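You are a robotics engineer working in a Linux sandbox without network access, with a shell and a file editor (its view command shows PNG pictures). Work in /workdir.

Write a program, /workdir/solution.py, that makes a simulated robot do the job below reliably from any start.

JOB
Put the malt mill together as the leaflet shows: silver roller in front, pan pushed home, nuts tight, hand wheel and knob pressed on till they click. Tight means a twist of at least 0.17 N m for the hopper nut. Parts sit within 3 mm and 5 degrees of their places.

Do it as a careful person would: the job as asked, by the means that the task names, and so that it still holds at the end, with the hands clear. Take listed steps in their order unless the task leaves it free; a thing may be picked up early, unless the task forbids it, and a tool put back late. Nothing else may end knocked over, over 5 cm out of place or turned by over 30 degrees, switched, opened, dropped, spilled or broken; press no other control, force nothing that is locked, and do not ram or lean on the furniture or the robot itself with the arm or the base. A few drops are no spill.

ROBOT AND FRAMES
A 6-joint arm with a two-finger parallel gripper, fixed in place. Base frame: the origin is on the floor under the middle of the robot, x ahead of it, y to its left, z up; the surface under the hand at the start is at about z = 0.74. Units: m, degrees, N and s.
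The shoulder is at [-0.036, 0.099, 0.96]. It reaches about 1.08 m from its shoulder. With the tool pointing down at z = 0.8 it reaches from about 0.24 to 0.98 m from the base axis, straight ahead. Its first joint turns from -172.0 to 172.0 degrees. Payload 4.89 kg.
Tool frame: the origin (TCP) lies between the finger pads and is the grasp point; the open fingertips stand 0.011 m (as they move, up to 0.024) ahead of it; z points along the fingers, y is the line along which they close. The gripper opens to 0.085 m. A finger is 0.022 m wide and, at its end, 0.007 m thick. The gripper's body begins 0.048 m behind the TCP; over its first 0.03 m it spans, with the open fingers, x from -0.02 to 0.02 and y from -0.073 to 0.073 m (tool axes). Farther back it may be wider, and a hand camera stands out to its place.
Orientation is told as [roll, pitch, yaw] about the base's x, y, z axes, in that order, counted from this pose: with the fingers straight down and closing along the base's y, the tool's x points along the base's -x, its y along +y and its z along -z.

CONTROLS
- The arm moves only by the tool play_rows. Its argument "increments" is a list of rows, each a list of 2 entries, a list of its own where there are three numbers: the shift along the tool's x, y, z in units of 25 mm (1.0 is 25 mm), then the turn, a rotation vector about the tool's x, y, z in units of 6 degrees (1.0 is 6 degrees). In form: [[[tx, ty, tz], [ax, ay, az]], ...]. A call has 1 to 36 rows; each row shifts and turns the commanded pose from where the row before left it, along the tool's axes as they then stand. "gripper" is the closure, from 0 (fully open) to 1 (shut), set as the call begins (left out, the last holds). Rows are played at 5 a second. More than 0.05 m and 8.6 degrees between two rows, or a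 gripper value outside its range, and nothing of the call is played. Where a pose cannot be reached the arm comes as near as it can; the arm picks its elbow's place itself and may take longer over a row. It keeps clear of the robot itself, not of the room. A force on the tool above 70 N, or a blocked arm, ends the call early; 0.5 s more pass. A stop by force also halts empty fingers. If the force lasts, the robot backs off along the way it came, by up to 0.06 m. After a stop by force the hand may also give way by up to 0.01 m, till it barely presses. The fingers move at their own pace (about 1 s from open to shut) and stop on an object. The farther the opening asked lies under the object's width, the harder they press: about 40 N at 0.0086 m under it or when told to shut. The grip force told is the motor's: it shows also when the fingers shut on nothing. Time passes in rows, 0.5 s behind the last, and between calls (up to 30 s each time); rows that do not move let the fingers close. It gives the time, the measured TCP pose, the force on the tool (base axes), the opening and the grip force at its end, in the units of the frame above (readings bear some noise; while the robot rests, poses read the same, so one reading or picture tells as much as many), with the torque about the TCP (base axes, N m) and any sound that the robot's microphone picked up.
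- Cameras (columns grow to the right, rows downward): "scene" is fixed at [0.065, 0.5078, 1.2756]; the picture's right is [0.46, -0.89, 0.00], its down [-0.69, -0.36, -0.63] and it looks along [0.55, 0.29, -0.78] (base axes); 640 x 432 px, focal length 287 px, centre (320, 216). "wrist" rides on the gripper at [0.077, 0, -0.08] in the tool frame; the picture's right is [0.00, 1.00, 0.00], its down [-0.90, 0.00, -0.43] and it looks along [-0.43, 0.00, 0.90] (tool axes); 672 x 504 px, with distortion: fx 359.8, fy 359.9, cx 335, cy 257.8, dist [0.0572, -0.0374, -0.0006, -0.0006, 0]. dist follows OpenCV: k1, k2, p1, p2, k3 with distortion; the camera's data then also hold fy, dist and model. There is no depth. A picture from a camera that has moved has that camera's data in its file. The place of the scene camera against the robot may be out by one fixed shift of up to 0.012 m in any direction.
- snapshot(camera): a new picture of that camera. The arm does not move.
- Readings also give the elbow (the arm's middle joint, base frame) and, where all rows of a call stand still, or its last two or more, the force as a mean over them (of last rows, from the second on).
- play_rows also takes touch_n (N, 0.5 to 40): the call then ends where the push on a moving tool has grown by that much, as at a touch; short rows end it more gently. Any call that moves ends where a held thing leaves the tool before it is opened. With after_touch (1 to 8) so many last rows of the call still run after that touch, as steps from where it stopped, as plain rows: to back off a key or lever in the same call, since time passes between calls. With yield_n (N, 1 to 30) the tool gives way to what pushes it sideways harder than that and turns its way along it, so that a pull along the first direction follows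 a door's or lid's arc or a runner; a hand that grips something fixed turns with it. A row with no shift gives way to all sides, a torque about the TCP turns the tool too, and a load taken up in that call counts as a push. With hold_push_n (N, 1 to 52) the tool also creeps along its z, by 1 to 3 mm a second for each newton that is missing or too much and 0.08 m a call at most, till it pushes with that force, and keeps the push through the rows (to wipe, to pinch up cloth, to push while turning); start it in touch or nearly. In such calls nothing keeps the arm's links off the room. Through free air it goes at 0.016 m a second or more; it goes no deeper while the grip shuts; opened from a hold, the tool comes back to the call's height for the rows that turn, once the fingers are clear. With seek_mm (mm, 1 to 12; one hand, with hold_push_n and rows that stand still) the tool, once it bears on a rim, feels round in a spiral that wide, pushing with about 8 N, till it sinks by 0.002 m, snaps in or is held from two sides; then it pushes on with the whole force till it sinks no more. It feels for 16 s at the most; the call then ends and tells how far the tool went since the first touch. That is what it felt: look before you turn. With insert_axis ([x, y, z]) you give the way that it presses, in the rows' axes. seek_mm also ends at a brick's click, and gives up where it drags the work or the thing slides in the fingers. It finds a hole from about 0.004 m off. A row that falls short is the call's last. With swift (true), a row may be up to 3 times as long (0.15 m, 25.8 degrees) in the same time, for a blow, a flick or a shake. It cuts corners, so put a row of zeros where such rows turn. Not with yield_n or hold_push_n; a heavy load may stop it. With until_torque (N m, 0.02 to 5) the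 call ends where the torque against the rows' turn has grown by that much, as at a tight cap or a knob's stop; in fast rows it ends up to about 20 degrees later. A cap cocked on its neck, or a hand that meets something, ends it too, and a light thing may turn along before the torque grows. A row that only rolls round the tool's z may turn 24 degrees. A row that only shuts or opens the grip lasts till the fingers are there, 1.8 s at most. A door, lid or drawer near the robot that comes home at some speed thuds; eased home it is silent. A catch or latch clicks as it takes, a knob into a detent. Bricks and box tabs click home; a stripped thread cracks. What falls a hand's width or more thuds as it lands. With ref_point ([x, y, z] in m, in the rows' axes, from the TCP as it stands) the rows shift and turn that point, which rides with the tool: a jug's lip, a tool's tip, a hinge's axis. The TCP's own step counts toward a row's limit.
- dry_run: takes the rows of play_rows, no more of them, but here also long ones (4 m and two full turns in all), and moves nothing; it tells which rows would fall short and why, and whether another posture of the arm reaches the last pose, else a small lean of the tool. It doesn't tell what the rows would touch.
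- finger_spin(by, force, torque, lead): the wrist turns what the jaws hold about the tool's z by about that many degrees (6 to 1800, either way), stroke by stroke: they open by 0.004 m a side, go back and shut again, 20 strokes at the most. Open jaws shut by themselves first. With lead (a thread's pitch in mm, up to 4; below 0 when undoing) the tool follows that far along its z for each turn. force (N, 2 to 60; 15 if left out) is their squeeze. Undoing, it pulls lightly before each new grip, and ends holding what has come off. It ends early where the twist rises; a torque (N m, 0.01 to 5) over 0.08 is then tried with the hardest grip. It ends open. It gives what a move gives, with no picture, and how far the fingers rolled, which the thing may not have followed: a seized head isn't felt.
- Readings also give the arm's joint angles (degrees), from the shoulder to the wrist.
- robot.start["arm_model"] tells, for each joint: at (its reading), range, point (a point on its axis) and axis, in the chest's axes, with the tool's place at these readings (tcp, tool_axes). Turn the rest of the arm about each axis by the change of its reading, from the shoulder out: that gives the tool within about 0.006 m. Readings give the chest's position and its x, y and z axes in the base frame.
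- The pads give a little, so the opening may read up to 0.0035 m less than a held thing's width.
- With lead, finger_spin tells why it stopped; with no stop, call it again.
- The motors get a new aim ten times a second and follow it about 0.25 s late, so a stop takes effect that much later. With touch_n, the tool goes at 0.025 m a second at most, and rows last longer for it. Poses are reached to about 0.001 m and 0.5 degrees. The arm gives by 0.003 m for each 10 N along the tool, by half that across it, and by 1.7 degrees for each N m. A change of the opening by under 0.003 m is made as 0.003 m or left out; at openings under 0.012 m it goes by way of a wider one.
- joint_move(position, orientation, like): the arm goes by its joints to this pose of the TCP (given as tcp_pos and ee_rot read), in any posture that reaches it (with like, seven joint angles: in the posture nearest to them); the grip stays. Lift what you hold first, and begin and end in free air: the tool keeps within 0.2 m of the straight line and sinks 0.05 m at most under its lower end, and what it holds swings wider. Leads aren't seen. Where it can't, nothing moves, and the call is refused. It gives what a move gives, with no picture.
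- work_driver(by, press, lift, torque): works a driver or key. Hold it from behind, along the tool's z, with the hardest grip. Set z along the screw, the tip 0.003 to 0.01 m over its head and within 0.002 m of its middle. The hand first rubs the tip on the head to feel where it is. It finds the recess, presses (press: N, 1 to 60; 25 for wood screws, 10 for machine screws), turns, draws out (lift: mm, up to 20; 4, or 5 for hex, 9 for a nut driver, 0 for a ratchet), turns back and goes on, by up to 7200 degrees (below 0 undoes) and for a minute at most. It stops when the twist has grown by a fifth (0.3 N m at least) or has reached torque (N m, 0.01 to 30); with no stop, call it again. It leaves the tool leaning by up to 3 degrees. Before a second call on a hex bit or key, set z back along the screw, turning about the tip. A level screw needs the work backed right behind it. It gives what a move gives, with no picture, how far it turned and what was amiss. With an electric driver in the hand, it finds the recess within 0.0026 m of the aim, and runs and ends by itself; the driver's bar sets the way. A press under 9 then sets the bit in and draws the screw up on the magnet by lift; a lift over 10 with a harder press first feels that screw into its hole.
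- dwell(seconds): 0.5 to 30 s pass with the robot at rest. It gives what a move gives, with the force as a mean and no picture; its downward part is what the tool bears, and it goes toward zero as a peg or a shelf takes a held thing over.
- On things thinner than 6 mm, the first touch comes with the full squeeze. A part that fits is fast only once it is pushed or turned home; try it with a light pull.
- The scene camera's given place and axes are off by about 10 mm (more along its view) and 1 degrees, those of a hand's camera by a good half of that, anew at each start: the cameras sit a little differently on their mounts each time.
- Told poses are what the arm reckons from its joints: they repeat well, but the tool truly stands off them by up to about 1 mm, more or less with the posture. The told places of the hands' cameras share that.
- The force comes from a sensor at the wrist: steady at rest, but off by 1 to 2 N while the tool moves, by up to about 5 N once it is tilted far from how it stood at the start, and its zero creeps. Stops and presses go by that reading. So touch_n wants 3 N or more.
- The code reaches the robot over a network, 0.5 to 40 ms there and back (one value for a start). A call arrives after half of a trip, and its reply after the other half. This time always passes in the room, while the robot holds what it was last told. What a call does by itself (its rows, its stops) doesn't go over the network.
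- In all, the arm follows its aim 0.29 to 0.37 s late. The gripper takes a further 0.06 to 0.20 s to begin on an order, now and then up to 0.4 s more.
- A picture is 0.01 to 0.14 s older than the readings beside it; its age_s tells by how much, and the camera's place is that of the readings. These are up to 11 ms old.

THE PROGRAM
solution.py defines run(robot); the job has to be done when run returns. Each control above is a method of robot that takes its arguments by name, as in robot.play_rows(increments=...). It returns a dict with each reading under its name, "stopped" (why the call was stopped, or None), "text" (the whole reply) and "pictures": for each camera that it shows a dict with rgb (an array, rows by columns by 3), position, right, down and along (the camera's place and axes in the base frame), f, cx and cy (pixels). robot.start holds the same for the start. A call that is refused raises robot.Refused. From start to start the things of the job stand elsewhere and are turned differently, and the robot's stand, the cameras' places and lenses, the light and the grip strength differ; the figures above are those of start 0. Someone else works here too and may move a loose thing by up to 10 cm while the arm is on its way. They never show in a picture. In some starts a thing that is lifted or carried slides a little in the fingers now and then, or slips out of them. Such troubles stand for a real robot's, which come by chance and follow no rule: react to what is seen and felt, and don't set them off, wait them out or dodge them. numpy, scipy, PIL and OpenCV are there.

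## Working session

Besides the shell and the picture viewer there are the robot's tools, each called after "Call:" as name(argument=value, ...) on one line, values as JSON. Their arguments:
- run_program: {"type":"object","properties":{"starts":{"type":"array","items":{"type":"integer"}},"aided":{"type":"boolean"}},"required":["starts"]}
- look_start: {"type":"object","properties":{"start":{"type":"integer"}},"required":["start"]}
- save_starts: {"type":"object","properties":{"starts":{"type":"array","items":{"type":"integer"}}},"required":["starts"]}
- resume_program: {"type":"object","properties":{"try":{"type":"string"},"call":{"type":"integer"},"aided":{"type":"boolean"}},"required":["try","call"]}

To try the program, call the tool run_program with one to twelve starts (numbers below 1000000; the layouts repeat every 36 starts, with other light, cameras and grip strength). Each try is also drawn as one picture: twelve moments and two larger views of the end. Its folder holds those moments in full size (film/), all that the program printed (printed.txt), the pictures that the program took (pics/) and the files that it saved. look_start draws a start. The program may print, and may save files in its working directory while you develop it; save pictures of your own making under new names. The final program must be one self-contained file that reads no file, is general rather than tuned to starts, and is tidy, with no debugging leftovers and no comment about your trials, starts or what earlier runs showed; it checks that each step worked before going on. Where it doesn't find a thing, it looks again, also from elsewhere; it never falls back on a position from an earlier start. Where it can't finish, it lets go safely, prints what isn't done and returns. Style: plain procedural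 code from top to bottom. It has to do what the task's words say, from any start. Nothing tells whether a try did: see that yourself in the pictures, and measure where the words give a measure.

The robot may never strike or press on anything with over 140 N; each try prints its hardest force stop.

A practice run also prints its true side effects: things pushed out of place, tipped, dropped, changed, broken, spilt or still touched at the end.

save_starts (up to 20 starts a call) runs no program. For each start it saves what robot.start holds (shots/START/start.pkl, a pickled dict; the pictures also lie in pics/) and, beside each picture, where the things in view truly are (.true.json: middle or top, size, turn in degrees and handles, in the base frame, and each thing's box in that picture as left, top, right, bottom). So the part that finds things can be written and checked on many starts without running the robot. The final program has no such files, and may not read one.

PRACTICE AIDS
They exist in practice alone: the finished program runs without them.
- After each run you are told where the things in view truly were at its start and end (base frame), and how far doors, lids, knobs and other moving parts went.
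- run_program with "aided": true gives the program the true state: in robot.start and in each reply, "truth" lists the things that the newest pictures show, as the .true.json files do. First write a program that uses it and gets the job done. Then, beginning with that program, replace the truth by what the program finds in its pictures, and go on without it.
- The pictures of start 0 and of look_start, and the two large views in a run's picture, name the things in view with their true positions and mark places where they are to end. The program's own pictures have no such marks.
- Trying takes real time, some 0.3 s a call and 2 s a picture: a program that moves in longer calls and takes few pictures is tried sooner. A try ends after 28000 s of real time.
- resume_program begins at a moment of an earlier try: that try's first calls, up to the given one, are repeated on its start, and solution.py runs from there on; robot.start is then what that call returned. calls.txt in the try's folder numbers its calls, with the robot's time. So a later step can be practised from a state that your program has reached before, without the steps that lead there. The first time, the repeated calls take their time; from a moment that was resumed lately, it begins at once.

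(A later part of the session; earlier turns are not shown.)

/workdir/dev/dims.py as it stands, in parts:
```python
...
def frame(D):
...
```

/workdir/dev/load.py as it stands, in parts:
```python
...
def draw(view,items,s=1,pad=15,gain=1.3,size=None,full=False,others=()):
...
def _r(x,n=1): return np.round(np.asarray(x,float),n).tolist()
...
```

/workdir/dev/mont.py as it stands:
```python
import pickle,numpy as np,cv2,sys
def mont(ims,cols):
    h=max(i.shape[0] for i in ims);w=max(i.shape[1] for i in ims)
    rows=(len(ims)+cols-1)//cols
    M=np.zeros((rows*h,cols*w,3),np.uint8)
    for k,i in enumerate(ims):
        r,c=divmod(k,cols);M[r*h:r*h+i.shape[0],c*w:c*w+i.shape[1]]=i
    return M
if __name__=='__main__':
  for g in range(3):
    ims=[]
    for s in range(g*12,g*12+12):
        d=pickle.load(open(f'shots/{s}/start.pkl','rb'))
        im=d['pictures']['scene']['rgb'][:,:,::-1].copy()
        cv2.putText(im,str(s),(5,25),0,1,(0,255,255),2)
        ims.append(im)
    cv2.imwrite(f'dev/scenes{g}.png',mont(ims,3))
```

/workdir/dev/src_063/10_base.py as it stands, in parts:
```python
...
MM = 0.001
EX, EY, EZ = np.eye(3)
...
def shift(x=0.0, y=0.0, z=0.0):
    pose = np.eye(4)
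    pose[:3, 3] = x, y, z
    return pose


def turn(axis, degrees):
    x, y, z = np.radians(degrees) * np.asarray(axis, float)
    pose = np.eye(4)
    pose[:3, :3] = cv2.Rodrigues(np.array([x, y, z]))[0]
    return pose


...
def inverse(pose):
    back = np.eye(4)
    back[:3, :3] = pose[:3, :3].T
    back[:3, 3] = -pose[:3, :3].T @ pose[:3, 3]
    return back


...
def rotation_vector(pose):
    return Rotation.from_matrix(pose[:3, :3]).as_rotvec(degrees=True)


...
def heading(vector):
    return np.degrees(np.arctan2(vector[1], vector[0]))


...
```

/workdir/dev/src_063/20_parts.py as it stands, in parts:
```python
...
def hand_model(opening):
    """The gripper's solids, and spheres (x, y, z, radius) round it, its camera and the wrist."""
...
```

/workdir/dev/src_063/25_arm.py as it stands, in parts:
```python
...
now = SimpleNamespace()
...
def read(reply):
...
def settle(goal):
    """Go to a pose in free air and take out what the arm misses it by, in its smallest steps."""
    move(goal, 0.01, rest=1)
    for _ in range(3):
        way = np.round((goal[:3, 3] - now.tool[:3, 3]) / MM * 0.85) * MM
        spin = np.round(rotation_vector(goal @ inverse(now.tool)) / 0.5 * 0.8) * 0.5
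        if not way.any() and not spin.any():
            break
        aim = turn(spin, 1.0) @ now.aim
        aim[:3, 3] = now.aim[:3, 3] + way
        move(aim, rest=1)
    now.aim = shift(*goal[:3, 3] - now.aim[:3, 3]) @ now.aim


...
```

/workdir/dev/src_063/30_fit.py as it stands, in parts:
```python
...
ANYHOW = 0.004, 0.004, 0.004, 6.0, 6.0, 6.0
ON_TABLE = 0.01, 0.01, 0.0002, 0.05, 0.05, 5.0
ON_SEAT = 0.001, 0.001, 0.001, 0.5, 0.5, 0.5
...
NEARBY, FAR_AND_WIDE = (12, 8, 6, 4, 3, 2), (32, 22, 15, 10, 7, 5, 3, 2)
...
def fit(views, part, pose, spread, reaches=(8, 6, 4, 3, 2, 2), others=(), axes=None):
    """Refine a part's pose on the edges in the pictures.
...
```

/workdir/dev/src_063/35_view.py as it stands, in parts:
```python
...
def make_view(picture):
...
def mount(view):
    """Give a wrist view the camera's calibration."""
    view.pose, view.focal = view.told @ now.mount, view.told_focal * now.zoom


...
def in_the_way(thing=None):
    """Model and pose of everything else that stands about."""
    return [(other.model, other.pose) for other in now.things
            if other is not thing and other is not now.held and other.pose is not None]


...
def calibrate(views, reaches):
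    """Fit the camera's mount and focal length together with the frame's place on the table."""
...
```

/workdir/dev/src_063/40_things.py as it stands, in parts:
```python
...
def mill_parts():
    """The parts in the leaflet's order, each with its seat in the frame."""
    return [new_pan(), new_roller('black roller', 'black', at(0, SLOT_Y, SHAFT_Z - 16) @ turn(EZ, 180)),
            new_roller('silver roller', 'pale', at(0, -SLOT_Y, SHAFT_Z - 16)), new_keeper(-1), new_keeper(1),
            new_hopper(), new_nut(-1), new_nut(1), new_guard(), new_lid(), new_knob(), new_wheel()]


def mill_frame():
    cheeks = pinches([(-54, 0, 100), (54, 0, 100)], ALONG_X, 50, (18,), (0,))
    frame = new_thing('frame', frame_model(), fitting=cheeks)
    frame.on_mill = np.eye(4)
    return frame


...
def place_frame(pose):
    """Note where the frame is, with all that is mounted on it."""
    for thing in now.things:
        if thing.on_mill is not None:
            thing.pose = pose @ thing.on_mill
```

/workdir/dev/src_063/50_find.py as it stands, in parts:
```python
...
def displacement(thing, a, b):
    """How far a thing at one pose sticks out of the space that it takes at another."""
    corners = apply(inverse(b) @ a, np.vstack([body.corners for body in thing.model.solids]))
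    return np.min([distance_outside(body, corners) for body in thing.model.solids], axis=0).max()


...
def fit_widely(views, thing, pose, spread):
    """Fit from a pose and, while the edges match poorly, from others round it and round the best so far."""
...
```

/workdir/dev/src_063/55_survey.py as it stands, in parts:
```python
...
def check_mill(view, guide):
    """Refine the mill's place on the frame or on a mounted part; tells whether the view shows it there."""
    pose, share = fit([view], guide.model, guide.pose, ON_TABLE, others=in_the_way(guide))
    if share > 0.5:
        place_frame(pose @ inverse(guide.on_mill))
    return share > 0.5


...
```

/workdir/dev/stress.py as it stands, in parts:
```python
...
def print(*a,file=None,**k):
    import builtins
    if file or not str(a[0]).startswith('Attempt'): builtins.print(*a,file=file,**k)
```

Call:
run_program(starts=[864823,363699,877122,497603,358250,25432,782570,690472,623513,154480,943626,294470])

```text
start 864823: the program ran to its end; ended at 1136 s after 553 calls; force stops 0; side effects: none; picture: runs/063_start864823/film.png
truly, at the start (base frame, m): mill frame middle [0.504, 0.512, 0.808], turned -133.0 degrees; grist pan middle [0.287, 0.563, 0.761], turned -1.0 degrees; drive roller middle [0.703, 0.333, 0.762], turned -156.0 degrees; idle roller middle [0.768, 0.388, 0.762], turned -156.0 degrees; bearing keeper middle [0.426, 0.32, 0.755], turned -159.0 degrees; bearing keeper middle [0.565, 0.39, 0.755], turned -13.0 degrees; malt hopper middle [0.392, 0.765, 0.777], turned 6.0 degrees; finger guard middle [0.262, 0.885, 0.751], turned 30.0 degrees; hopper lid middle [0.193, 0.653, 0.753], turned 159.0 degrees; hopper nut middle [0.402, 0.611, 0.752], turned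 125.0 degrees; hopper nut middle [0.35, 0.467, 0.752], turned 136.0 degrees; hand wheel middle [0.596, 0.249, 0.76], turned -18.0 degrees; roller knob middle [0.18, 0.805, 0.753], turned 116.0 degrees
truly, at the end (base frame, m): mill frame middle [0.51, 0.5, 0.808], turned -42.0 degrees; grist pan middle [0.499, 0.49, 0.773], turned -42.0 degrees; drive roller middle [0.506, 0.481, 0.825], turned 48.0 degrees; idle roller middle [0.513, 0.519, 0.825], turned -132.0 degrees; bearing keeper middle [0.462, 0.543, 0.846], turned 138.0 degrees; bearing keeper middle [0.558, 0.458, 0.846], turned -42.0 degrees; malt hopper middle [0.51, 0.5, 0.898], turned -41.0 degrees; hopper lid middle [0.511, 0.5, 0.942], turned 138.0 degrees; hopper nut middle [0.462, 0.543, 0.877], turned 42.0 degrees; hopper nut middle [0.557, 0.458, 0.877], turned -169.0 degrees; hand wheel middle [0.576, 0.418, 0.825], turned 49.0 degrees; roller knob middle [0.448, 0.577, 0.825], turned 48.0 degrees
Attempt 1 with the frame: the arm was stopped on its way: stopped in row 22: the held thing left the tool; the commanded pose is now the measured one.
The mill is assembled.

start 363699: the program ran to its end; ended at 1062 s after 515 calls; force stops 0; side effects: none; picture: runs/063_start363699/film.png
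truly, at the start (base frame, m): mill frame middle [0.347, 0.555, 0.808], turned -48.0 degrees; grist pan middle [0.143, 0.575, 0.761], turned 49.0 degrees; drive roller middle [0.588, 0.356, 0.762], turned -112.0 degrees; idle roller middle [0.598, 0.441, 0.762], turned -112.0 degrees; bearing keeper middle [0.357, 0.375, 0.755], turned 125.0 degrees; bearing keeper middle [0.428, 0.3, 0.755], turned 7.0 degrees; malt hopper middle [0.214, 0.723, 0.777], turned -35.0 degrees; finger guard middle [-0.036, 0.799, 0.751], turned -142.0 degrees; hopper lid middle [0.42, 0.76, 0.753], turned 131.0 degrees; hopper nut middle [0.197, 0.461, 0.752], turned 155.0 degrees; hopper nut middle [0.438, 0.386, 0.752], turned 145.0 degrees; hand wheel middle [0.467, 0.192, 0.76], turned -77.0 degrees; roller knob middle [0.141, 0.904, 0.753], turned -32.0 degrees
truly, at the end (base frame, m): mill frame middle [0.347, 0.554, 0.808], turned -48.0 degrees; grist pan middle [0.335, 0.544, 0.773], turned -48.0 degrees; drive roller middle [0.341, 0.535, 0.825], turned 42.0 degrees; bearing keeper middle [0.304, 0.602, 0.846], turned 132.0 degrees; bearing keeper middle [0.39, 0.507, 0.846], turned -48.0 degrees; malt hopper middle [0.346, 0.555, 0.898], turned -48.0 degrees; hopper lid middle [0.346, 0.555, 0.942], turned 132.0 degrees; hopper nut middle [0.304, 0.602, 0.877], turned 28.0 degrees; hopper nut middle [0.39, 0.507, 0.877], turned -150.0 degrees; hand wheel middle [0.404, 0.466, 0.825], turned 55.0 degrees; roller knob middle [0.293, 0.637, 0.825], turned 42.0 degrees
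Attempt 1 with the pan: the pan is not between the fingers.
The mill is assembled.

start 877122: the program ran to its end; ended at 1091 s after 538 calls; force stops 0; side effects: none; picture: runs/063_start877122/film.png
truly, at the start (base frame, m): mill frame middle [0.543, 0.479, 0.808], turned 143.0 degrees; grist pan middle [0.393, 0.595, 0.761], turned -111.0 degrees; drive roller middle [0.727, 0.366, 0.762], turned -129.0 degrees; idle roller middle [0.761, 0.444, 0.762], turned -129.0 degrees; bearing keeper middle [0.635, 0.579, 0.755], turned 10.0 degrees; bearing keeper middle [0.665, 0.303, 0.755], turned 133.0 degrees; malt hopper middle [0.502, 0.775, 0.777], turned -12.0 degrees; finger guard middle [0.216, 0.662, 0.751], turned 114.0 degrees; hopper lid middle [0.287, 0.915, 0.753], turned -137.0 degrees; hopper nut middle [0.349, 0.52, 0.752], turned -143.0 degrees; hopper nut middle [0.369, 0.415, 0.752], turned 71.0 degrees; hand wheel middle [0.64, 0.172, 0.76], turned -55.0 degrees; roller knob middle [0.267, 0.783, 0.753], turned -169.0 degrees
truly, at the end (base frame, m): mill frame middle [0.543, 0.481, 0.808], turned -46.0 degrees; grist pan middle [0.532, 0.471, 0.773], turned -46.0 degrees; drive roller middle [0.539, 0.462, 0.825], turned 44.0 degrees; idle roller middle [0.548, 0.5, 0.825], turned -136.0 degrees; bearing keeper middle [0.499, 0.528, 0.846], turned -46.0 degrees; bearing keeper middle [0.589, 0.435, 0.846], turned 134.0 degrees; malt hopper middle [0.544, 0.481, 0.898], turned -46.0 degrees; hopper lid middle [0.542, 0.481, 0.942], turned 134.0 degrees; hopper nut middle [0.588, 0.435, 0.877], turned -91.0 degrees; hopper nut middle [0.499, 0.527, 0.877], turned -45.0 degrees; hand wheel middle [0.604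, 0.395, 0.825], turned 45.0 degrees; roller knob middle [0.488, 0.563, 0.825], turned -136.0 degrees
The mill is assembled.

start 497603: the program ran to its end; ended at 1052 s after 532 calls; force stops 0; side effects: none; picture: runs/063_start497603/film.png
truly, at the start (base frame, m): mill frame middle [0.441, 0.595, 0.808], turned 45.0 degrees; grist pan middle [0.256, 0.495, 0.761], turned -45.0 degrees; drive roller middle [0.678, 0.273, 0.762], turned -118.0 degrees; idle roller middle [0.696, 0.356, 0.762], turned -118.0 degrees; bearing keeper middle [0.514, 0.391, 0.755], turned -144.0 degrees; bearing keeper middle [0.605, 0.508, 0.755], turned -116.0 degrees; malt hopper middle [0.347, 0.806, 0.777], turned 89.0 degrees; finger guard middle [0.249, 0.647, 0.751], turned 77.0 degrees; hopper lid middle [0.015, 0.776, 0.753], turned 87.0 degrees; hopper nut middle [0.324, 0.473, 0.752], turned 151.0 degrees; hopper nut middle [0.309, 0.419, 0.752], turned 105.0 degrees; hand wheel middle [0.535, 0.191, 0.76], turned 40.0 degrees; roller knob middle [0.236, 0.906, 0.753], turned 116.0 degrees
truly, at the end (base frame, m): mill frame middle [0.44, 0.595, 0.808], turned -32.0 degrees; grist pan middle [0.432, 0.582, 0.773], turned -33.0 degrees; drive roller middle [0.44, 0.576, 0.825], turned 58.0 degrees; idle roller middle [0.44, 0.615, 0.825], turned -123.0 degrees; bearing keeper middle [0.494, 0.562, 0.846], turned -32.0 degrees; bearing keeper middle [0.386, 0.63, 0.846], turned 148.0 degrees; malt hopper middle [0.441, 0.596, 0.898], turned 148.0 degrees; hopper lid middle [0.441, 0.595, 0.942], turned -32.0 degrees; hopper nut middle [0.494, 0.561, 0.877], turned -135.0 degrees; hopper nut middle [0.386, 0.63, 0.877], turned -5.0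 degrees; hand wheel middle [0.519, 0.526, 0.825], turned 58.0 degrees; roller knob middle [0.367, 0.661, 0.825], turned -123.0 degrees
The mill is assembled.

start 358250: the program ran to its end; ended at 1316 s after 631 calls; force stops 0; side effects: none; picture: runs/063_start358250/film.png
truly, at the start (base frame, m): mill frame middle [0.528, 0.554, 0.808], turned -136.0 degrees; grist pan middle [0.244, 0.504, 0.761], turned -50.0 degrees; drive roller middle [0.668, 0.374, 0.762], turned -136.0 degrees; idle roller middle [0.711, 0.447, 0.762], turned -136.0 degrees; bearing keeper middle [0.4, 0.451, 0.755], turned 82.0 degrees; bearing keeper middle [0.37, 0.545, 0.755], turned -132.0 degrees; malt hopper middle [0.361, 0.757, 0.777], turned 0.0 degrees; finger guard middle [0.178, 0.774, 0.751], turned 114.0 degrees; hopper lid middle [0.006, 0.851, 0.753], turned -28.0 degrees; hopper nut middle [0.329, 0.615, 0.752], turned -127.0 degrees; hopper nut middle [0.346, 0.375, 0.752], turned 100.0 degrees; hand wheel middle [0.572, 0.22, 0.76], turned -58.0 degrees; roller knob middle [0.073, 0.722, 0.753], turned 82.0 degrees; roller rest middle [0.689, 0.411, 0.745], turned -46.0 degrees
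truly, at the end (base frame, m): mill frame middle [0.52, 0.576, 0.808], turned -47.0 degrees; grist pan middle [0.509, 0.566, 0.773], turned -47.0 degrees; drive roller middle [0.515, 0.557, 0.825], turned 43.0 degrees; idle roller middle [0.525, 0.595, 0.825], turned -137.0 degrees; bearing keeper middle [0.564, 0.53, 0.846], turned 133.0 degrees; bearing keeper middle [0.478, 0.623, 0.846], turned -47.0 degrees; malt hopper middle [0.52, 0.577, 0.898], turned -47.0 degrees; hopper lid middle [0.521, 0.577, 0.942], turned -46.0 degrees; hopper nut middle [0.477, 0.623, 0.877], turned 46.0 degrees; hopper nut middle [0.564, 0.529, 0.877], turned 165.0 degrees; hand wheel middle [0.579, 0.489, 0.825], turned -138.0 degrees; roller knob middle [0.466, 0.659, 0.825], turned 43.0 degrees
Attempt 1 with the pan: the arm was stopped on its way: stopped in row 24: the held thing left the tool; the commanded pose is now the measured one.
Attempt 1 with the keeper: the keeper is not where it was.
Attempt 2 with the keeper: the arm was stopped on its way: stopped in row 18: the held thing left the tool; the commanded pose is now the measured one.
Attempt 1 with the keeper: the keeper is not between the fingers.
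The mill is assembled.

start 25432: the program ran to its end; ended at 1154 s after 571 calls; force stops 0; side effects: none; picture: runs/063_start25432/film.png
truly, at the start (base frame, m): mill frame middle [0.537, 0.645, 0.808], turned -54.0 degrees; grist pan middle [0.25, 0.663, 0.761], turned 11.0 degrees; drive roller middle [0.665, 0.411, 0.762], turned -152.0 degrees; idle roller middle [0.726, 0.47, 0.762], turned -152.0 degrees; bearing keeper middle [0.674, 0.6, 0.755], turned 149.0 degrees; bearing keeper middle [0.51, 0.417, 0.755], turned -124.0 degrees; malt hopper middle [0.305, 0.938, 0.777], turned 83.0 degrees; finger guard middle [0.44, 0.547, 0.751], turned -136.0 degrees; hopper lid middle [0.414, 0.754, 0.753], turned 53.0 degrees; hopper nut middle [0.309, 0.563, 0.752], turned 119.0 degrees; hopper nut middle [0.348, 0.475, 0.752], turned 154.0 degrees; hand wheel middle [0.602, 0.3, 0.76], turned -19.0 degrees; roller knob middle [0.075, 0.815, 0.753], turned -127.0 degrees
truly, at the end (base frame, m): mill frame middle [0.516, 0.624, 0.808], turned -36.0 degrees; grist pan middle [0.507, 0.611, 0.773], turned -37.0 degrees; drive roller middle [0.514, 0.604, 0.825], turned 53.0 degrees; idle roller middle [0.517, 0.644, 0.825], turned -127.0 degrees; bearing keeper middle [0.465, 0.662, 0.846], turned 144.0 degrees; bearing keeper middle [0.567, 0.586, 0.846], turned -36.0 degrees; malt hopper middle [0.516, 0.625, 0.898], turned 143.0 degrees; hopper lid middle [0.516, 0.625, 0.942], turned -36.0 degrees; hopper nut middle [0.464, 0.662, 0.877], turned -9.0 degrees; hopper nut middle [0.567, 0.586, 0.877], turned -134.0 degrees; hand wheel middle [0.589, 0.549, 0.825], turned 54.0 degrees; roller knob middle [0.447, 0.695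, 0.825], turned -127.0 degrees
The mill is assembled.

start 782570: the program ran to its end; ended at 1366 s after 628 calls; force stops 0; side effects: none; picture: runs/063_start782570/film.png
truly, at the start (base frame, m): mill frame middle [0.494, 0.644, 0.808], turned 33.0 degrees; grist pan middle [0.262, 0.676, 0.761], turned -164.0 degrees; drive roller middle [0.663, 0.386, 0.762], turned -108.0 degrees; idle roller middle [0.667, 0.471, 0.762], turned -108.0 degrees; bearing keeper middle [0.457, 0.303, 0.755], turned 131.0 degrees; bearing keeper middle [0.522, 0.472, 0.755], turned -2.0 degrees; malt hopper middle [0.365, 0.878, 0.777], turned -154.0 degrees; finger guard middle [0.053, 0.741, 0.751], turned 170.0 degrees; hopper lid middle [0.088, 0.957, 0.753], turned -53.0 degrees; hopper nut middle [0.285, 0.543, 0.752], turned 163.0 degrees; hopper nut middle [0.397, 0.454, 0.752], turned 73.0 degrees; hand wheel middle [0.559, 0.302, 0.76], turned 133.0 degrees; roller knob middle [0.102, 0.814, 0.753], turned 73.0 degrees; roller rest middle [0.665, 0.429, 0.745], turned -18.0 degrees
truly, at the end (base frame, m): mill frame middle [0.434, 0.604, 0.808], turned -32.0 degrees; grist pan middle [0.426, 0.591, 0.773], turned -32.0 degrees; drive roller middle [0.434, 0.584, 0.825], turned 58.0 degrees; idle roller middle [0.434, 0.623, 0.825], turned -122.0 degrees; bearing keeper middle [0.489, 0.57, 0.846], turned 148.0 degrees; bearing keeper middle [0.38, 0.637, 0.846], turned -31.0 degrees; malt hopper middle [0.434, 0.603, 0.898], turned 149.0 degrees; hopper lid middle [0.434, 0.603, 0.942], turned -32.0 degrees; hopper nut middle [0.488, 0.57, 0.877], turned -140.0 degrees; hopper nut middle [0.379, 0.637, 0.877], turned -31.0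 degrees; hand wheel middle [0.514, 0.535, 0.825], turned 60.0 degrees; roller knob middle [0.36, 0.668, 0.825], turned 58.0 degrees
Attempt 1 with the lid: the arm was stopped on its way: stopped in row 11: the held thing left the tool; the commanded pose is now the measured one.
Attempt 2 with the lid: the lid is not between the fingers.
The mill is assembled.

start 690472: the program ran to its end; ended at 1044 s after 518 calls; force stops 0; side effects: none; picture: runs/063_start690472/film.png
truly, at the start (base frame, m): mill frame middle [0.325, 0.61, 0.808], turned 37.0 degrees; grist pan middle [0.168, 0.681, 0.761], turned -55.0 degrees; drive roller middle [0.563, 0.424, 0.762], turned -135.0 degrees; idle roller middle [0.604, 0.499, 0.762], turned -135.0 degrees; bearing keeper middle [0.449, 0.518, 0.755], turned 82.0 degrees; bearing keeper middle [0.398, 0.398, 0.755], turned 178.0 degrees; malt hopper middle [0.281, 0.822, 0.777], turned -104.0 degrees; finger guard middle [0.045, 0.701, 0.751], turned -53.0 degrees; hopper lid middle [-0.036, 0.806, 0.753], turned 57.0 degrees; hopper nut middle [0.209, 0.517, 0.752], turned 116.0 degrees; hopper nut middle [0.248, 0.479, 0.752], turned 109.0 degrees; hand wheel middle [0.549, 0.29, 0.76], turned -60.0 degrees; roller knob middle [0.132, 0.741, 0.753], turned 43.0 degrees
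truly, at the end (base frame, m): mill frame middle [0.324, 0.611, 0.808], turned -23.0 degrees; grist pan middle [0.318, 0.597, 0.773], turned -23.0 degrees; drive roller middle [0.327, 0.592, 0.825], turned 67.0 degrees; idle roller middle [0.321, 0.631, 0.825], turned -113.0 degrees; bearing keeper middle [0.382, 0.587, 0.846], turned -23.0 degrees; bearing keeper middle [0.266, 0.637, 0.846], turned 156.0 degrees; malt hopper middle [0.325, 0.612, 0.898], turned -23.0 degrees; hopper lid middle [0.324, 0.611, 0.942], turned -24.0 degrees; hopper nut middle [0.383, 0.586, 0.877], turned 178.0 degrees; hopper nut middle [0.265, 0.637, 0.877], turned -3.0 degrees; hand wheel middle [0.413, 0.555, 0.825], turned 67.0 degrees; roller knob middle [0.241, 0.665, 0.825], turned -113.0 degrees
Attempt 1 with the guard: the guard is not between the fingers.
The mill is assembled.

start 623513: the program ran to its end; ended at 1257 s after 616 calls; force stops 0; side effects: none; picture: runs/063_start623513/film.png
truly, at the start (base frame, m): mill frame middle [0.466, 0.555, 0.808], turned 138.0 degrees; grist pan middle [0.257, 0.619, 0.761], turned 11.0 degrees; drive roller middle [0.667, 0.291, 0.762], turned -146.0 degrees; idle roller middle [0.722, 0.355, 0.762], turned -146.0 degrees; bearing keeper middle [0.608, 0.059, 0.755], turned -134.0 degrees; bearing keeper middle [0.428, 0.271, 0.755], turned -72.0 degrees; malt hopper middle [0.418, 0.783, 0.777], turned 71.0 degrees; finger guard middle [0.302, 0.904, 0.751], turned -148.0 degrees; hopper lid middle [0.063, 0.705, 0.753], turned -42.0 degrees; hopper nut middle [0.36, 0.45, 0.752], turned 73.0 degrees; hopper nut middle [0.443, 0.377, 0.752], turned 113.0 degrees; hand wheel middle [0.586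, 0.194, 0.76], turned 127.0 degrees; roller knob middle [0.147, 0.779, 0.753], turned -57.0 degrees
truly, at the end (base frame, m): mill frame middle [0.469, 0.554, 0.808], turned -36.0 degrees; grist pan middle [0.459, 0.542, 0.773], turned -36.0 degrees; drive roller middle [0.468, 0.535, 0.825], turned 54.0 degrees; idle roller middle [0.47, 0.573, 0.825], turned -126.0 degrees; bearing keeper middle [0.521, 0.517, 0.846], turned -36.0 degrees; bearing keeper middle [0.417, 0.592, 0.846], turned -36.0 degrees; malt hopper middle [0.469, 0.554, 0.898], turned 144.0 degrees; hopper lid middle [0.469, 0.554, 0.942], turned -36.0 degrees; hopper nut middle [0.417, 0.592, 0.877], turned -31.0 degrees; hopper nut middle [0.521, 0.517, 0.877], turned -156.0 degrees; hand wheel middle [0.544, 0.48, 0.825], turned -128.0 degrees; roller knob middle [0.4, 0.624, 0.825], turned -126.0 degrees
Attempt 1 with the keeper: the arm was stopped on its way: stopped in row 11: the held thing left the tool; the commanded pose is now the measured one.
The mill is assembled.

start 154480: the program ran to its end; ended at 1171 s after 563 calls; force stops 0; side effects: none; picture: runs/063_start154480/film.png
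truly, at the start (base frame, m): mill frame middle [0.458, 0.715, 0.808], turned -131.0 degrees; grist pan middle [0.252, 0.676, 0.761], turned -53.0 degrees; drive roller middle [0.519, 0.44, 0.762], turned -163.0 degrees; idle roller middle [0.59, 0.486, 0.762], turned -163.0 degrees; bearing keeper middle [0.374, 0.544, 0.755], turned 139.0 degrees; bearing keeper middle [0.448, 0.356, 0.755], turned 88.0 degrees; malt hopper middle [0.339, 0.881, 0.777], turned 147.0 degrees; finger guard middle [0.125, 0.691, 0.751], turned -32.0 degrees; hopper lid middle [0.061, 0.789, 0.753], turned -57.0 degrees; hopper nut middle [0.331, 0.611, 0.752], turned -31.0 degrees; hopper nut middle [0.353, 0.39, 0.752], turned -108.0 degrees; hand wheel middle [0.558, 0.253, 0.76], turned 126.0 degrees; roller knob middle [0.198, 0.758, 0.753], turned 157.0 degrees; roller rest middle [0.555, 0.463, 0.745], turned -73.0 degrees
truly, at the end (base frame, m): mill frame middle [0.459, 0.656, 0.808], turned -47.0 degrees; grist pan middle [0.448, 0.645, 0.773], turned -47.0 degrees; drive roller middle [0.454, 0.636, 0.825], turned 44.0 degrees; idle roller middle [0.463, 0.674, 0.825], turned -136.0 degrees; bearing keeper middle [0.415, 0.702, 0.846], turned 134.0 degrees; bearing keeper middle [0.502, 0.61, 0.846], turned 133.0 degrees; malt hopper middle [0.459, 0.655, 0.898], turned 134.0 degrees; hopper lid middle [0.459, 0.656, 0.942], turned -46.0 degrees; hopper nut middle [0.415, 0.702, 0.877], turned -160.0 degrees; hopper nut middle [0.503, 0.609, 0.877], turned -35.0 degrees; hand wheel middle [0.518, 0.569, 0.825], turned -137.0 degrees; roller knob middle [0.403, 0.737, 0.825], turned -136.0 degrees; roller rest middle [0.555, 0.463, 0.745], turned -73.0 degrees
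The mill is assembled.

start 943626: the program ran to its end; ended at 1035 s after 510 calls; force stops 0; side effects: none; picture: runs/063_start943626/film.png
truly, at the start (base frame, m): mill frame middle [0.405, -0.605, 0.808], turned -156.0 degrees; grist pan middle [0.416, -0.362, 0.761], turned -135.0 degrees; drive roller middle [0.209, -0.818, 0.762], turned 147.0 degrees; idle roller middle [0.29, -0.843, 0.762], turned 147.0 degrees; bearing keeper middle [0.101, -0.648, 0.755], turned 34.0 degrees; bearing keeper middle [0.26, -0.694, 0.755], turned -128.0 degrees; malt hopper middle [0.678, -0.636, 0.777], turned 99.0 degrees; finger guard middle [0.538, -0.455, 0.751], turned -164.0 degrees; hopper lid middle [0.592, -0.212, 0.753], turned 95.0 degrees; hopper nut middle [0.281, -0.418, 0.752], turned 62.0 degrees; hopper nut middle [0.228, -0.465, 0.752], turned -73.0 degrees; hand wheel middle [0.035, -0.731, 0.76], turned 38.0 degrees; roller knob middle [0.676, -0.28, 0.753], turned 12.0 degrees; roller rest middle [0.249, -0.831, 0.745], turned -123.0 degrees
truly, at the end (base frame, m): mill frame middle [0.405, -0.605, 0.808], turned -156.0 degrees; grist pan middle [0.4, -0.591, 0.773], turned -156.0 degrees; drive roller middle [0.389, -0.594, 0.825], turned -66.0 degrees; idle roller middle [0.422, -0.616, 0.825], turned 114.0 degrees; bearing keeper middle [0.464, -0.579, 0.846], turned 24.0 degrees; bearing keeper middle [0.347, -0.632, 0.846], turned -156.0 degrees; malt hopper middle [0.405, -0.605, 0.898], turned 24.0 degrees; hopper lid middle [0.405, -0.605, 0.942], turned 24.0 degrees; hopper nut middle [0.464, -0.579, 0.877], turned -57.0 degrees; hopper nut middle [0.347, -0.632, 0.877], turned 11.0 degrees; hand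 wheel middle [0.303, -0.633, 0.825], turned -66.0 degrees; roller knob middle [0.501, -0.581, 0.825], turned -66.0 degrees
The mill is assembled.

start 294470: the program ran to its end; ended at 1750 s after 789 calls; force stops 1, the hardest at 98 N; side effects: none; picture: runs/063_start294470/film.png
truly, at the start (base frame, m): mill frame middle [0.547, 0.56, 0.808], turned -137.0 degrees; grist pan middle [0.287, 0.569, 0.761], turned -44.0 degrees; drive roller middle [0.733, 0.329, 0.762], turned -109.0 degrees; idle roller middle [0.738, 0.414, 0.762], turned -109.0 degrees; bearing keeper middle [0.542, 0.353, 0.755], turned 62.0 degrees; bearing keeper middle [0.443, 0.374, 0.755], turned -66.0 degrees; malt hopper middle [0.385, 0.721, 0.777], turned 104.0 degrees; finger guard middle [0.207, 0.855, 0.751], turned 76.0 degrees; hopper lid middle [0.092, 0.737, 0.753], turned -121.0 degrees; hopper nut middle [0.328, 0.456, 0.752], turned 93.0 degrees; hopper nut middle [0.387, 0.56, 0.752], turned 134.0 degrees; hand wheel middle [0.617, 0.204, 0.76], turned 135.0 degrees; roller knob middle [0.212, 0.631, 0.753], turned 120.0 degrees
truly, at the end (base frame, m): mill frame middle [0.582, 0.48, 0.808], turned -44.0 degrees; grist pan middle [0.57, 0.469, 0.773], turned -44.0 degrees; drive roller middle [0.578, 0.46, 0.825], turned 46.0 degrees; idle roller middle [0.586, 0.499, 0.825], turned -134.0 degrees; bearing keeper middle [0.536, 0.524, 0.846], turned 136.0 degrees; bearing keeper middle [0.628, 0.436, 0.846], turned -43.0 degrees; malt hopper middle [0.583, 0.479, 0.898], turned -43.0 degrees; hopper lid middle [0.581, 0.48, 0.942], turned 137.0 degrees; hopper nut middle [0.628, 0.435, 0.877], turned 152.0 degrees; hopper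 nut middle [0.535, 0.524, 0.877], turned 21.0 degrees; hand wheel middle [0.646, 0.396, 0.825], turned -136.0 degrees; roller knob middle [0.523, 0.559, 0.825], turned 46.0 degrees
Attempt 1 with the hopper: the arm was stopped on its way: stopped in row 6: the held thing left the tool; the commanded pose is now the measured one.
Attempt 1 with the hand wheel: the hand wheel is not on its seat.
Attempt 2 with the hand wheel: the hand wheel is stuck.
Attempt 3 with the hand wheel: the hand wheel is stuck.
Attempt 4 with the hand wheel: the mill is not where it was.
The mill is assembled.
```

```bash
cd /workdir
ls runs/063_start294470/pics | grep png | tail -95 | cut -c1-3 | tr '\n' ' '; echo; sed -n '575,789p' runs/063_start294470/calls.txt | awk '{printf "%s:%s%s ", $1,int($2),substr($4,1,1)}'; grep -c snapshot runs/063_start294470/calls.txt;  ls runs/063_start294470/pics | grep -c wrist.png
```

```text
567 570 572 576 585 588 590 592 595 601 604 612 614 616 619 621 623 625 630 633 635 644 649 651 653 656 658 660 662 665 667 669 671 674 683 685 687 689 692 694 696 698 702 711 713 715 717 720 722 724 726 731 737 739 747 749 751 753 756 758 760 762 764 766 768 770 772 774 776 778 780 782 784 787 789 791 793 798 801 809 811 813 815 817 819 822 827 830 832 838 841 842 844 846 848 
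575:1165p 576:1165s 577:1166p 578:1168p 579:1168s 580:1176p 581:1176s 582:1177p 583:1179p 584:1183p 585:1185p 586:1189p 587:1190p 588:1191p 589:1193p 590:1193s 591:1201p 592:1202p 593:1204p 594:1204s 595:1208p 596:1208s 597:1212p 598:1212s 599:1219p 600:1222p 601:1222s 602:1225p 603:1225s 604:1229p 605:1229s 606:1232p 607:1232s 608:1266p 609:1266s 610:1269p 611:1269s 612:1273p 613:1273s 614:1286p 615:1286s 616:1288p 617:1291p 618:1291s 619:1293p 620:1294p 621:1295p 622:1298p 623:1300p 624:1303p 625:1310p 626:1312p 627:1312s 628:1316p 629:1316s 630:1319p 631:1319s 632:1323p 633:1323s 634:1353p 635:1353s 636:1356p 637:1356s 638:1359p 639:1359s 640:1371p 641:1371s 642:1372p 643:1374p 644:1376p 645:1376s 646:1378p 647:1379p 648:1381p 649:1383p 650:1385p 651:1388p 652:1396p 653:1397p 654:1397s 655:1401p 656:1401s 657:1405p 658:1405s 659:1408p 660:1408s 661:1437p 662:1437s 663:1439p 664:1439s 665:1443p 666:1443s 667:1455p 668:1455s 669:1458p 670:1459p 671:1460p 672:1463p 673:1463s 674:1465p 675:1466p 676:1468p 677:1469p 678:1470p 679:1470s 680:1476p 681:1476s 682:1480p 683:1481p 684:1482p 685:1483p 686:1485p 687:1492p 688:1494p 689:1494s 690:1497p 691:1497s 692:1501p 693:1501s 694:1505p 695:1505s 696:1513p 697:1513s 698:1517p 699:1517s 700:1520p 701:1520s 702:1540p 703:1540s 704:1543p 705:1543s 706:1547p 707:1547s 708:1557p 709:1557s 710:1560p 711:1560s 712:1563p 713:1563s 714:1567p 715:1567s 716:1571p 717:1571s 718:1575p 719:1575s 720:1579p 721:1579s 722:1582p 723:1582s 724:1586p 725:1586s 726:1608p 727:1608s 728:1611p 729:1611s 730:1615p 731:1615s 732:1625p 733:1625s 734:1627p 735:1628p 736:1629p 737:1632p 738:1632s 739:1634p 740:1636p 741:1636s 742:1644p 743:1650p 744:1651p 745:1653p 746:1655p 747:1659p 748:1661p 749:1661s 750:1664p 751:1664s 752:1668p 753:1668s 754:1685p 755:1685s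 756:1688p 757:1688s 758:1692p 759:1692s 760:1699p 761:1699s 762:1701p 763:1702p 764:1703p 765:1706p 766:1706s 767:1708p 768:1709p 769:1709s 770:1717p 771:1717s 772:1719p 773:1720p 774:1725p 775:1727p 776:1729p 777:1729s 778:1734p 779:1735p 780:1735s 781:1735s 782:1739p 783:1739s 784:1742p 785:1742s 786:1745p 787:1745s 788:1749p 789:1750p 181
182
```

```bash
cd /workdir && cat > dev/pics.py <<'E'
import cv2, numpy as np, sys, glob
run=sys.argv[1]; cols=int(sys.argv[2]); w=int(sys.argv[3]); ks=list(map(int,sys.argv[4:]))
calls=[int(l.split()[0]) for l in open('runs/%s/calls.txt'%run) if 'snapshot' in l]
files=dict(zip(calls,sorted(glob.glob('runs/%s/pics/*_wrist.png'%run))[1:]))
ims=[]
for k in ks:
    im=cv2.resize(cv2.imread(files[k]),(w,w*3//4),interpolation=cv2.INTER_AREA); im=np.clip(im*1.2,0,255).astype(np.uint8)
    cv2.putText(im,str(k),(5,20),0,.7,(0,255,255),2); ims.append(im)
while len(ims)%cols: ims.append(ims[0]*0)
cv2.imwrite('dev/v.png',np.vstack([np.hstack(ims[i:i+cols]) for i in range(0,len(ims),cols)]))
E
python3 dev/pics.py 063_start294470 3 448 581 590 594 596 598 601 618 645 673 679 681 689
```

```text
(no output)
```

View /workdir/dev/v.png

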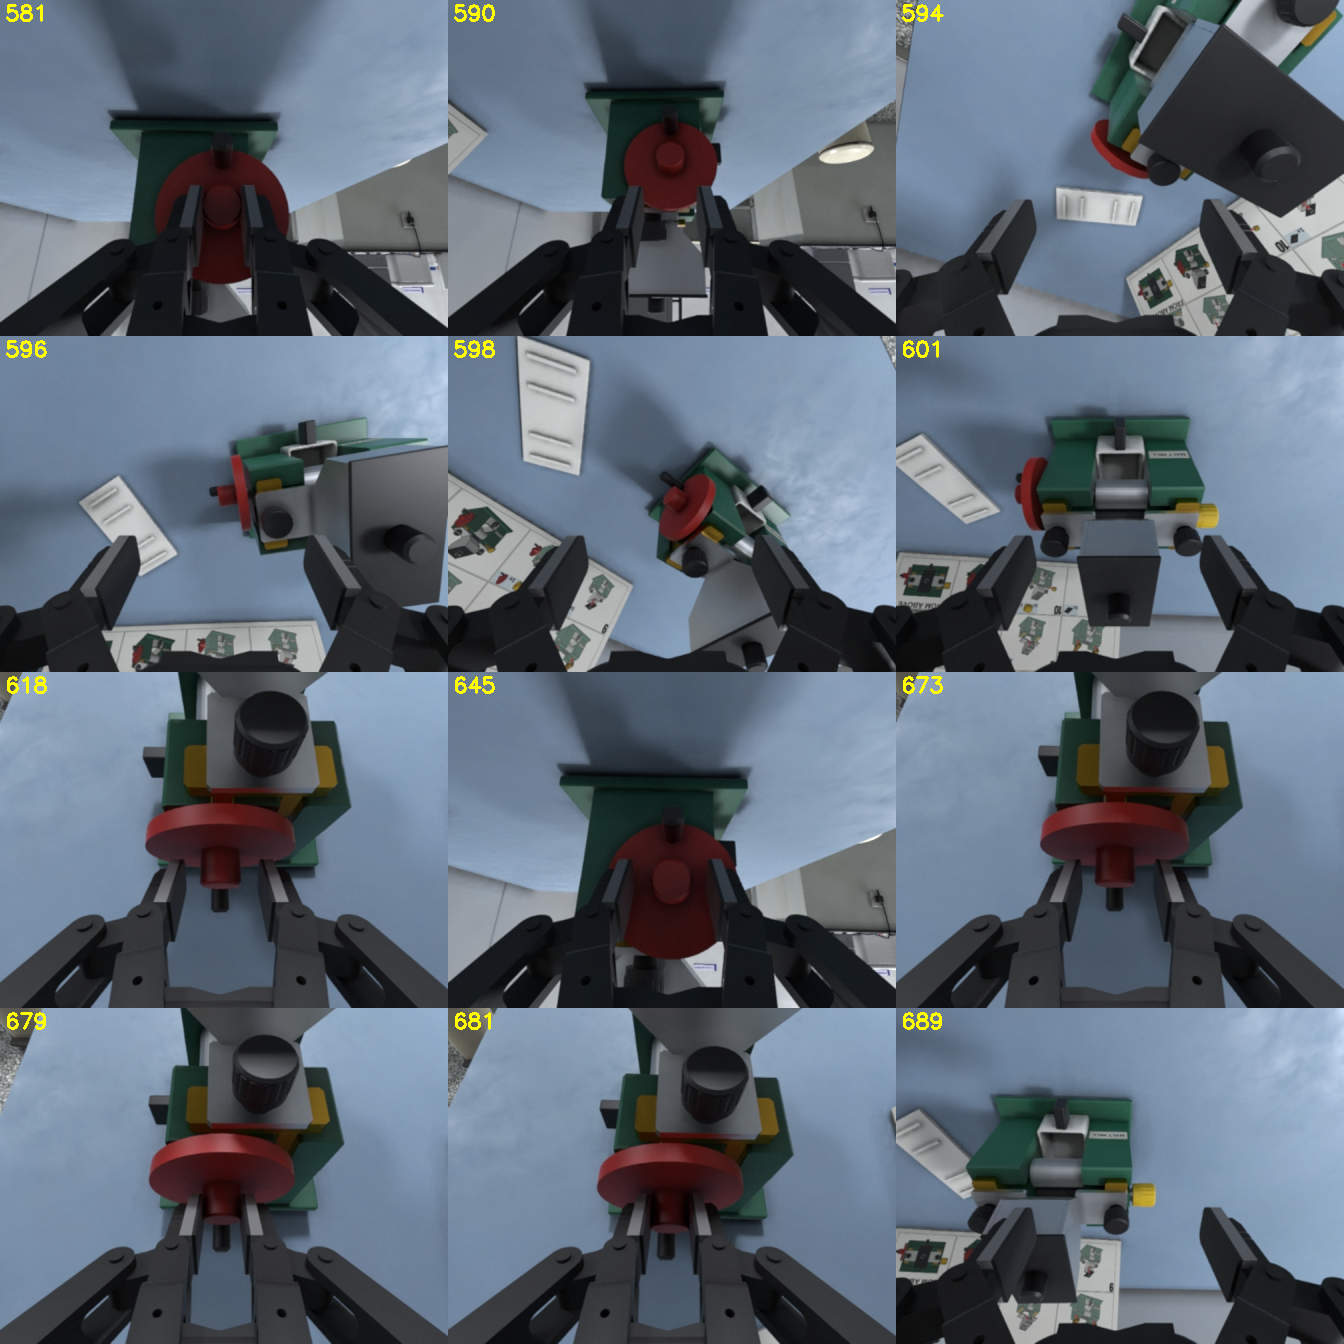

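```bash
cd /workdir && cat runs/063_start294470/pics/$(ls runs/063_start294470/pics | grep json | sed -n 5p); echo; cat > /tmp/w.py <<'E'
exec(open('/workdir/dev/load.py').read())
import json
run='063_start294470'
calls=[int(l.split()[0]) for l in open('/workdir/runs/%s/calls.txt'%run) if 'snapshot' in l]
files=dict(zip(calls,sorted(glob.glob('/workdir/runs/%s/pics/*_wrist.png'%run))[1:]))
CAM=shift(0.077,0,-0.08); CAM[:3,:3]=Rotation.from_matrix(np.c_[[0,1,0],[-.903,0,-.43],[-.43,0,.903]]).as_matrix()
def V(k,opening=85):
    d=json.load(open(files[k][:-3]+'json')); d['rgb']=cv2.imread(files[k])[...,::-1].copy()
    v=make_view(d); v.rgb=d['rgb']; v.tool=v.told@inverse(CAM); v.hand=[(hand_model(opening),v.tool)]; mount(v); return v
now.frame,now.parts=mill_frame(),mill_parts(); now.things=[now.frame]+now.parts
now.frame.pose=shift(.547,.56,.74)@turn(EZ,-137)
vs=[V(k) for k in calls[:15]]
calibrate(vs,(14,12,10,8,6,4,3,3,2,2))
print(now.frame.pose[:3,3],heading(now.frame.pose[:3,0]),now.mount[:3,3]/MM,rotation_vector(now.mount),now.zoom)
for p in now.parts: p.on_mill=p.seats[0]
place_frame(shift(.527,.521,now.table)@turn(EZ,-42))
v=V(601)
place_frame(fit([v],now.frame.model,now.frame.pose,ON_TABLE,FAR_AND_WIDE,in_the_way(now.frame))[0])
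print('frame',now.frame.pose[:3,3],heading(now.frame.pose[:3,0]), check_mill(v,now.frame))
F0=now.frame.pose.copy()
part=now.parts[-1]
def rel(p): 
    a=inverse(now.frame.pose)@p; s=part.on_mill
    return _r((a[:3,3]-s[:3,3])/MM),_r(rotation_vector(a@inverse(s))),'disp %.1f'%(displacement(part,p,part.pose)/MM)
if __name__=='__main__':
  for seed in range(4):
    now.chance=np.random.default_rng(seed); place_frame(F0)
    views=[V(590,30)]
    print('check_mill',check_mill(views[0],now.frame),_r((inverse(F0)@now.frame.pose)[:3,3]/MM),_r(rotation_vector(inverse(F0)@now.frame.pose)))
    pose, share = fit(views, part.model, part.pose, ON_SEAT, (4, 3, 2), in_the_way(part)); print('first',rel(pose),share)
    views+=[V(k) for k in (594,596,598)]
    pose, share = fit(views, part.model, part.pose, ON_SEAT, (4, 3, 2), in_the_way(part)); print('all',rel(pose),share)
    other, os_ = fit_widely(views, part, pose, ANYHOW); print('wide',rel(other),os_)
  place_frame(F0)
  for k in 601,618,645:
    v=V(k,40); print(k,[ (rel(p),s) for p,s in [fit([v], part.model, part.pose, ANYHOW, NEARBY, in_the_way(part))]])
  cv2.imwrite('/workdir/dev/v.png',mont([draw(v,[(part.model,part.pose),(now.frame.model,now.frame.pose)],size=560,others=in_the_way()) for v in views],2))
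E
python3 /tmp/w.py
```

```text
{"position": [0.4905, 0.106, 1.2098], "right": [-0.241, 0.9705, 0.0038], "down": [0.8756, 0.2159, 0.432], "along": [0.4185, 0.1075, -0.9019], "f": 359.8, "cx": 335.0, "cy": 257.8, "fy": 359.9, "dist": [0.0572, -0.0374, -0.0006, -0.0006, 0], "model": "radial", "age_s": 0.047}
[0.546 0.56  0.744] -137.3661226759653 [ 1.251 -3.616 -3.019] [-2.273  0.001  0.109] 0.9882169198306088
frame [0.525 0.515 0.744] -42.55472865699876 False
check_mill False [0.0, 0.0, 0.0] [0.0, 0.0, 0.0]
first ([0.1, 0.5, -0.2], [-0.0, -0.0, -0.0], 'disp 0.5') 0.22540983606557377
all ([-1.3, 1.1, -1.4], [0.8, -1.6, -1.1], 'disp 2.7') 0.3078730904817861
wide ([-3.4, 5.9, -12.4], [-0.9, 0.2, 0.4], 'disp 13.8') 0.5901060070671378
check_mill False [0.0, 0.0, 0.0] [0.0, 0.0, 0.0]
first ([0.1, 0.5, -0.2], [-0.0, -0.0, -0.0], 'disp 0.5') 0.22540983606557377
all ([-1.3, 1.1, -1.4], [0.8, -1.6, -1.1], 'disp 2.7') 0.3078730904817861
wide ([-3.4, 5.9, -12.4], [-0.9, 0.2, 0.4], 'disp 13.8') 0.5901060070671378
check_mill False [0.0, 0.0, 0.0] [0.0, 0.0, 0.0]
first ([0.1, 0.5, -0.2], [-0.0, -0.0, -0.0], 'disp 0.5') 0.22540983606557377
all ([-1.3, 1.1, -1.4], [0.8, -1.6, -1.1], 'disp 2.7') 0.3078730904817861
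wide ([-3.4, 5.9, -12.4], [-0.9, 0.2, 0.4], 'disp 13.8') 0.5901060070671378
check_mill False [0.0, 0.0, 0.0] [0.0, 0.0, 0.0]
first ([0.1, 0.5, -0.2], [-0.0, -0.0, -0.0], 'disp 0.5') 0.22540983606557377
all ([-1.3, 1.1, -1.4], [0.8, -1.6, -1.1], 'disp 2.7') 0.3078730904817861
wide ([-3.4, 5.9, -12.4], [-0.9, 0.2, 0.4], 'disp 13.8') 0.5901060070671378
601 [(([4.4, 3.5, -9.5], [2.1, 2.0, 2.3], 'disp 12.3'), np.float64(0.3546099290780142))]
618 [(([2.4, -0.3, 3.7], [-8.2, -0.6, 3.3], 'disp 5.7'), np.float64(0.18099547511312217))]
645 [(([-0.7, 0.2, 0.1], [2.5, 5.3, -4.8], 'disp 5.6'), np.float64(0.18461538461538463))]
```

View /workdir/dev/v.png

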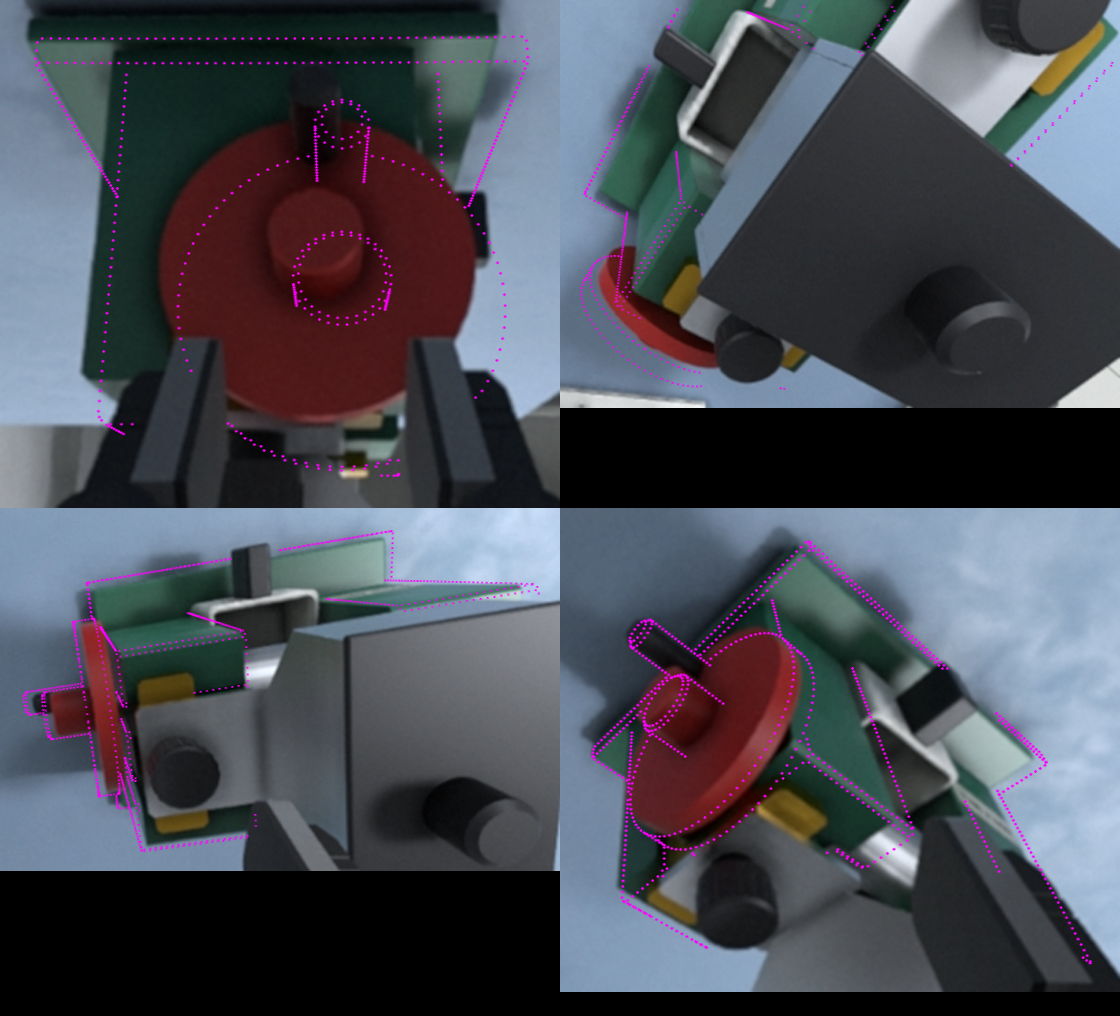

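```bash
cd /workdir && head -50 runs/063_start294470/calls.txt | awk '{printf "%s:%s%s ", $1,int($2),substr($4,1,1)}'; echo; python3 - <<'E'
s=open('/tmp/w.py').read()
s=s.replace('''vs=[V(k) for k in calls[:15]]
calibrate(vs,(14,12,10,8,6,4,3,3,2,2))
''','''vs=[V(k) for k in calls[:9]]
calibrate(vs,(14,12,10,8,6,4,3))
for k in calls[9:13]:
    vs.append(V(k)); calibrate(vs,(10,7,5,3))
calibrate(vs,(3,2,2))
print([round(fit([v],now.frame.model,now.frame.pose,ON_SEAT,(2,))[1],2) for v in vs])
''').replace('range(4)','range(3)')
open('/tmp/w.py','w').write(s)
E
python3 /tmp/w.py
```

```text
1:1p 2:4p 3:4s 4:7p 5:7s 6:10p 7:10s 8:13p 9:13s 10:16p 11:16s 12:20p 13:20s 14:23p 15:23s 16:26p 17:26s 18:29p 19:29s 20:36p 21:36s 22:40p 23:40s 24:44p 25:44s 26:50p 27:50s 28:54p 29:54s 30:58p 31:58s 32:76p 33:76s 34:78p 35:79p 36:80p 37:83p 38:83s 39:84p 40:86p 41:86s 42:92p 43:98p 44:101p 45:102p 46:105p 47:106p 48:106s 49:111p 50:111s 
[np.float64(0.79), np.float64(0.84), np.float64(0.83), np.float64(0.86), np.float64(0.8), np.float64(0.84), 0.0, np.float64(0.82), np.float64(0.78), np.float64(0.75), np.float64(0.77), np.float64(0.89), np.float64(0.8)]
[0.547 0.56  0.738] -137.23336804740535 [ 1.77  6.18 -8.61] [-1.032 -0.15  -0.018] 1.003572483898792
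frame [0.528 0.52  0.738] -41.83446557351062 True
check_mill True [-3.0, -0.5, 0.0] [0.0, 0.0, 0.3]
first ([1.6, -1.0, 0.2], [0.0, -0.1, -0.4], 'disp 2.0') 0.8658536585365854
all ([1.4, -0.8, 0.2], [0.6, 0.1, -0.6], 'disp 1.8') 0.8108108108108109
wide ([1.5, -0.9, 0.2], [0.5, 0.0, -0.7], 'disp 1.9') 0.8247058823529412
check_mill True [-3.0, -0.5, 0.0] [0.0, 0.0, 0.3]
first ([1.6, -1.0, 0.2], [0.0, -0.1, -0.4], 'disp 2.0') 0.8658536585365854
all ([1.4, -0.8, 0.2], [0.6, 0.1, -0.6], 'disp 1.8') 0.8108108108108109
wide ([1.5, -0.9, 0.2], [0.5, 0.0, -0.7], 'disp 1.9') 0.8247058823529412
check_mill True [-3.0, -0.5, 0.0] [0.0, 0.0, 0.3]
first ([1.6, -1.0, 0.2], [0.0, -0.1, -0.4], 'disp 2.0') 0.8658536585365854
all ([1.4, -0.8, 0.2], [0.6, 0.1, -0.6], 'disp 1.8') 0.8108108108108109
wide ([1.5, -0.9, 0.2], [0.5, 0.0, -0.7], 'disp 1.9') 0.8247058823529412
601 [(([-0.0, 1.0, -2.2], [0.5, 0.2, -0.1], 'disp 2.6'), np.float64(0.975609756097561))]
618 [(([-1.5, -0.3, 1.1], [0.2, 0.0, -0.3], 'disp 1.8'), np.float64(0.8491379310344828))]
645 [(([-0.8, -0.4, 0.3], [0.1, -0.4, -0.1], 'disp 1.1'), np.float64(0.7572815533980582))]
```

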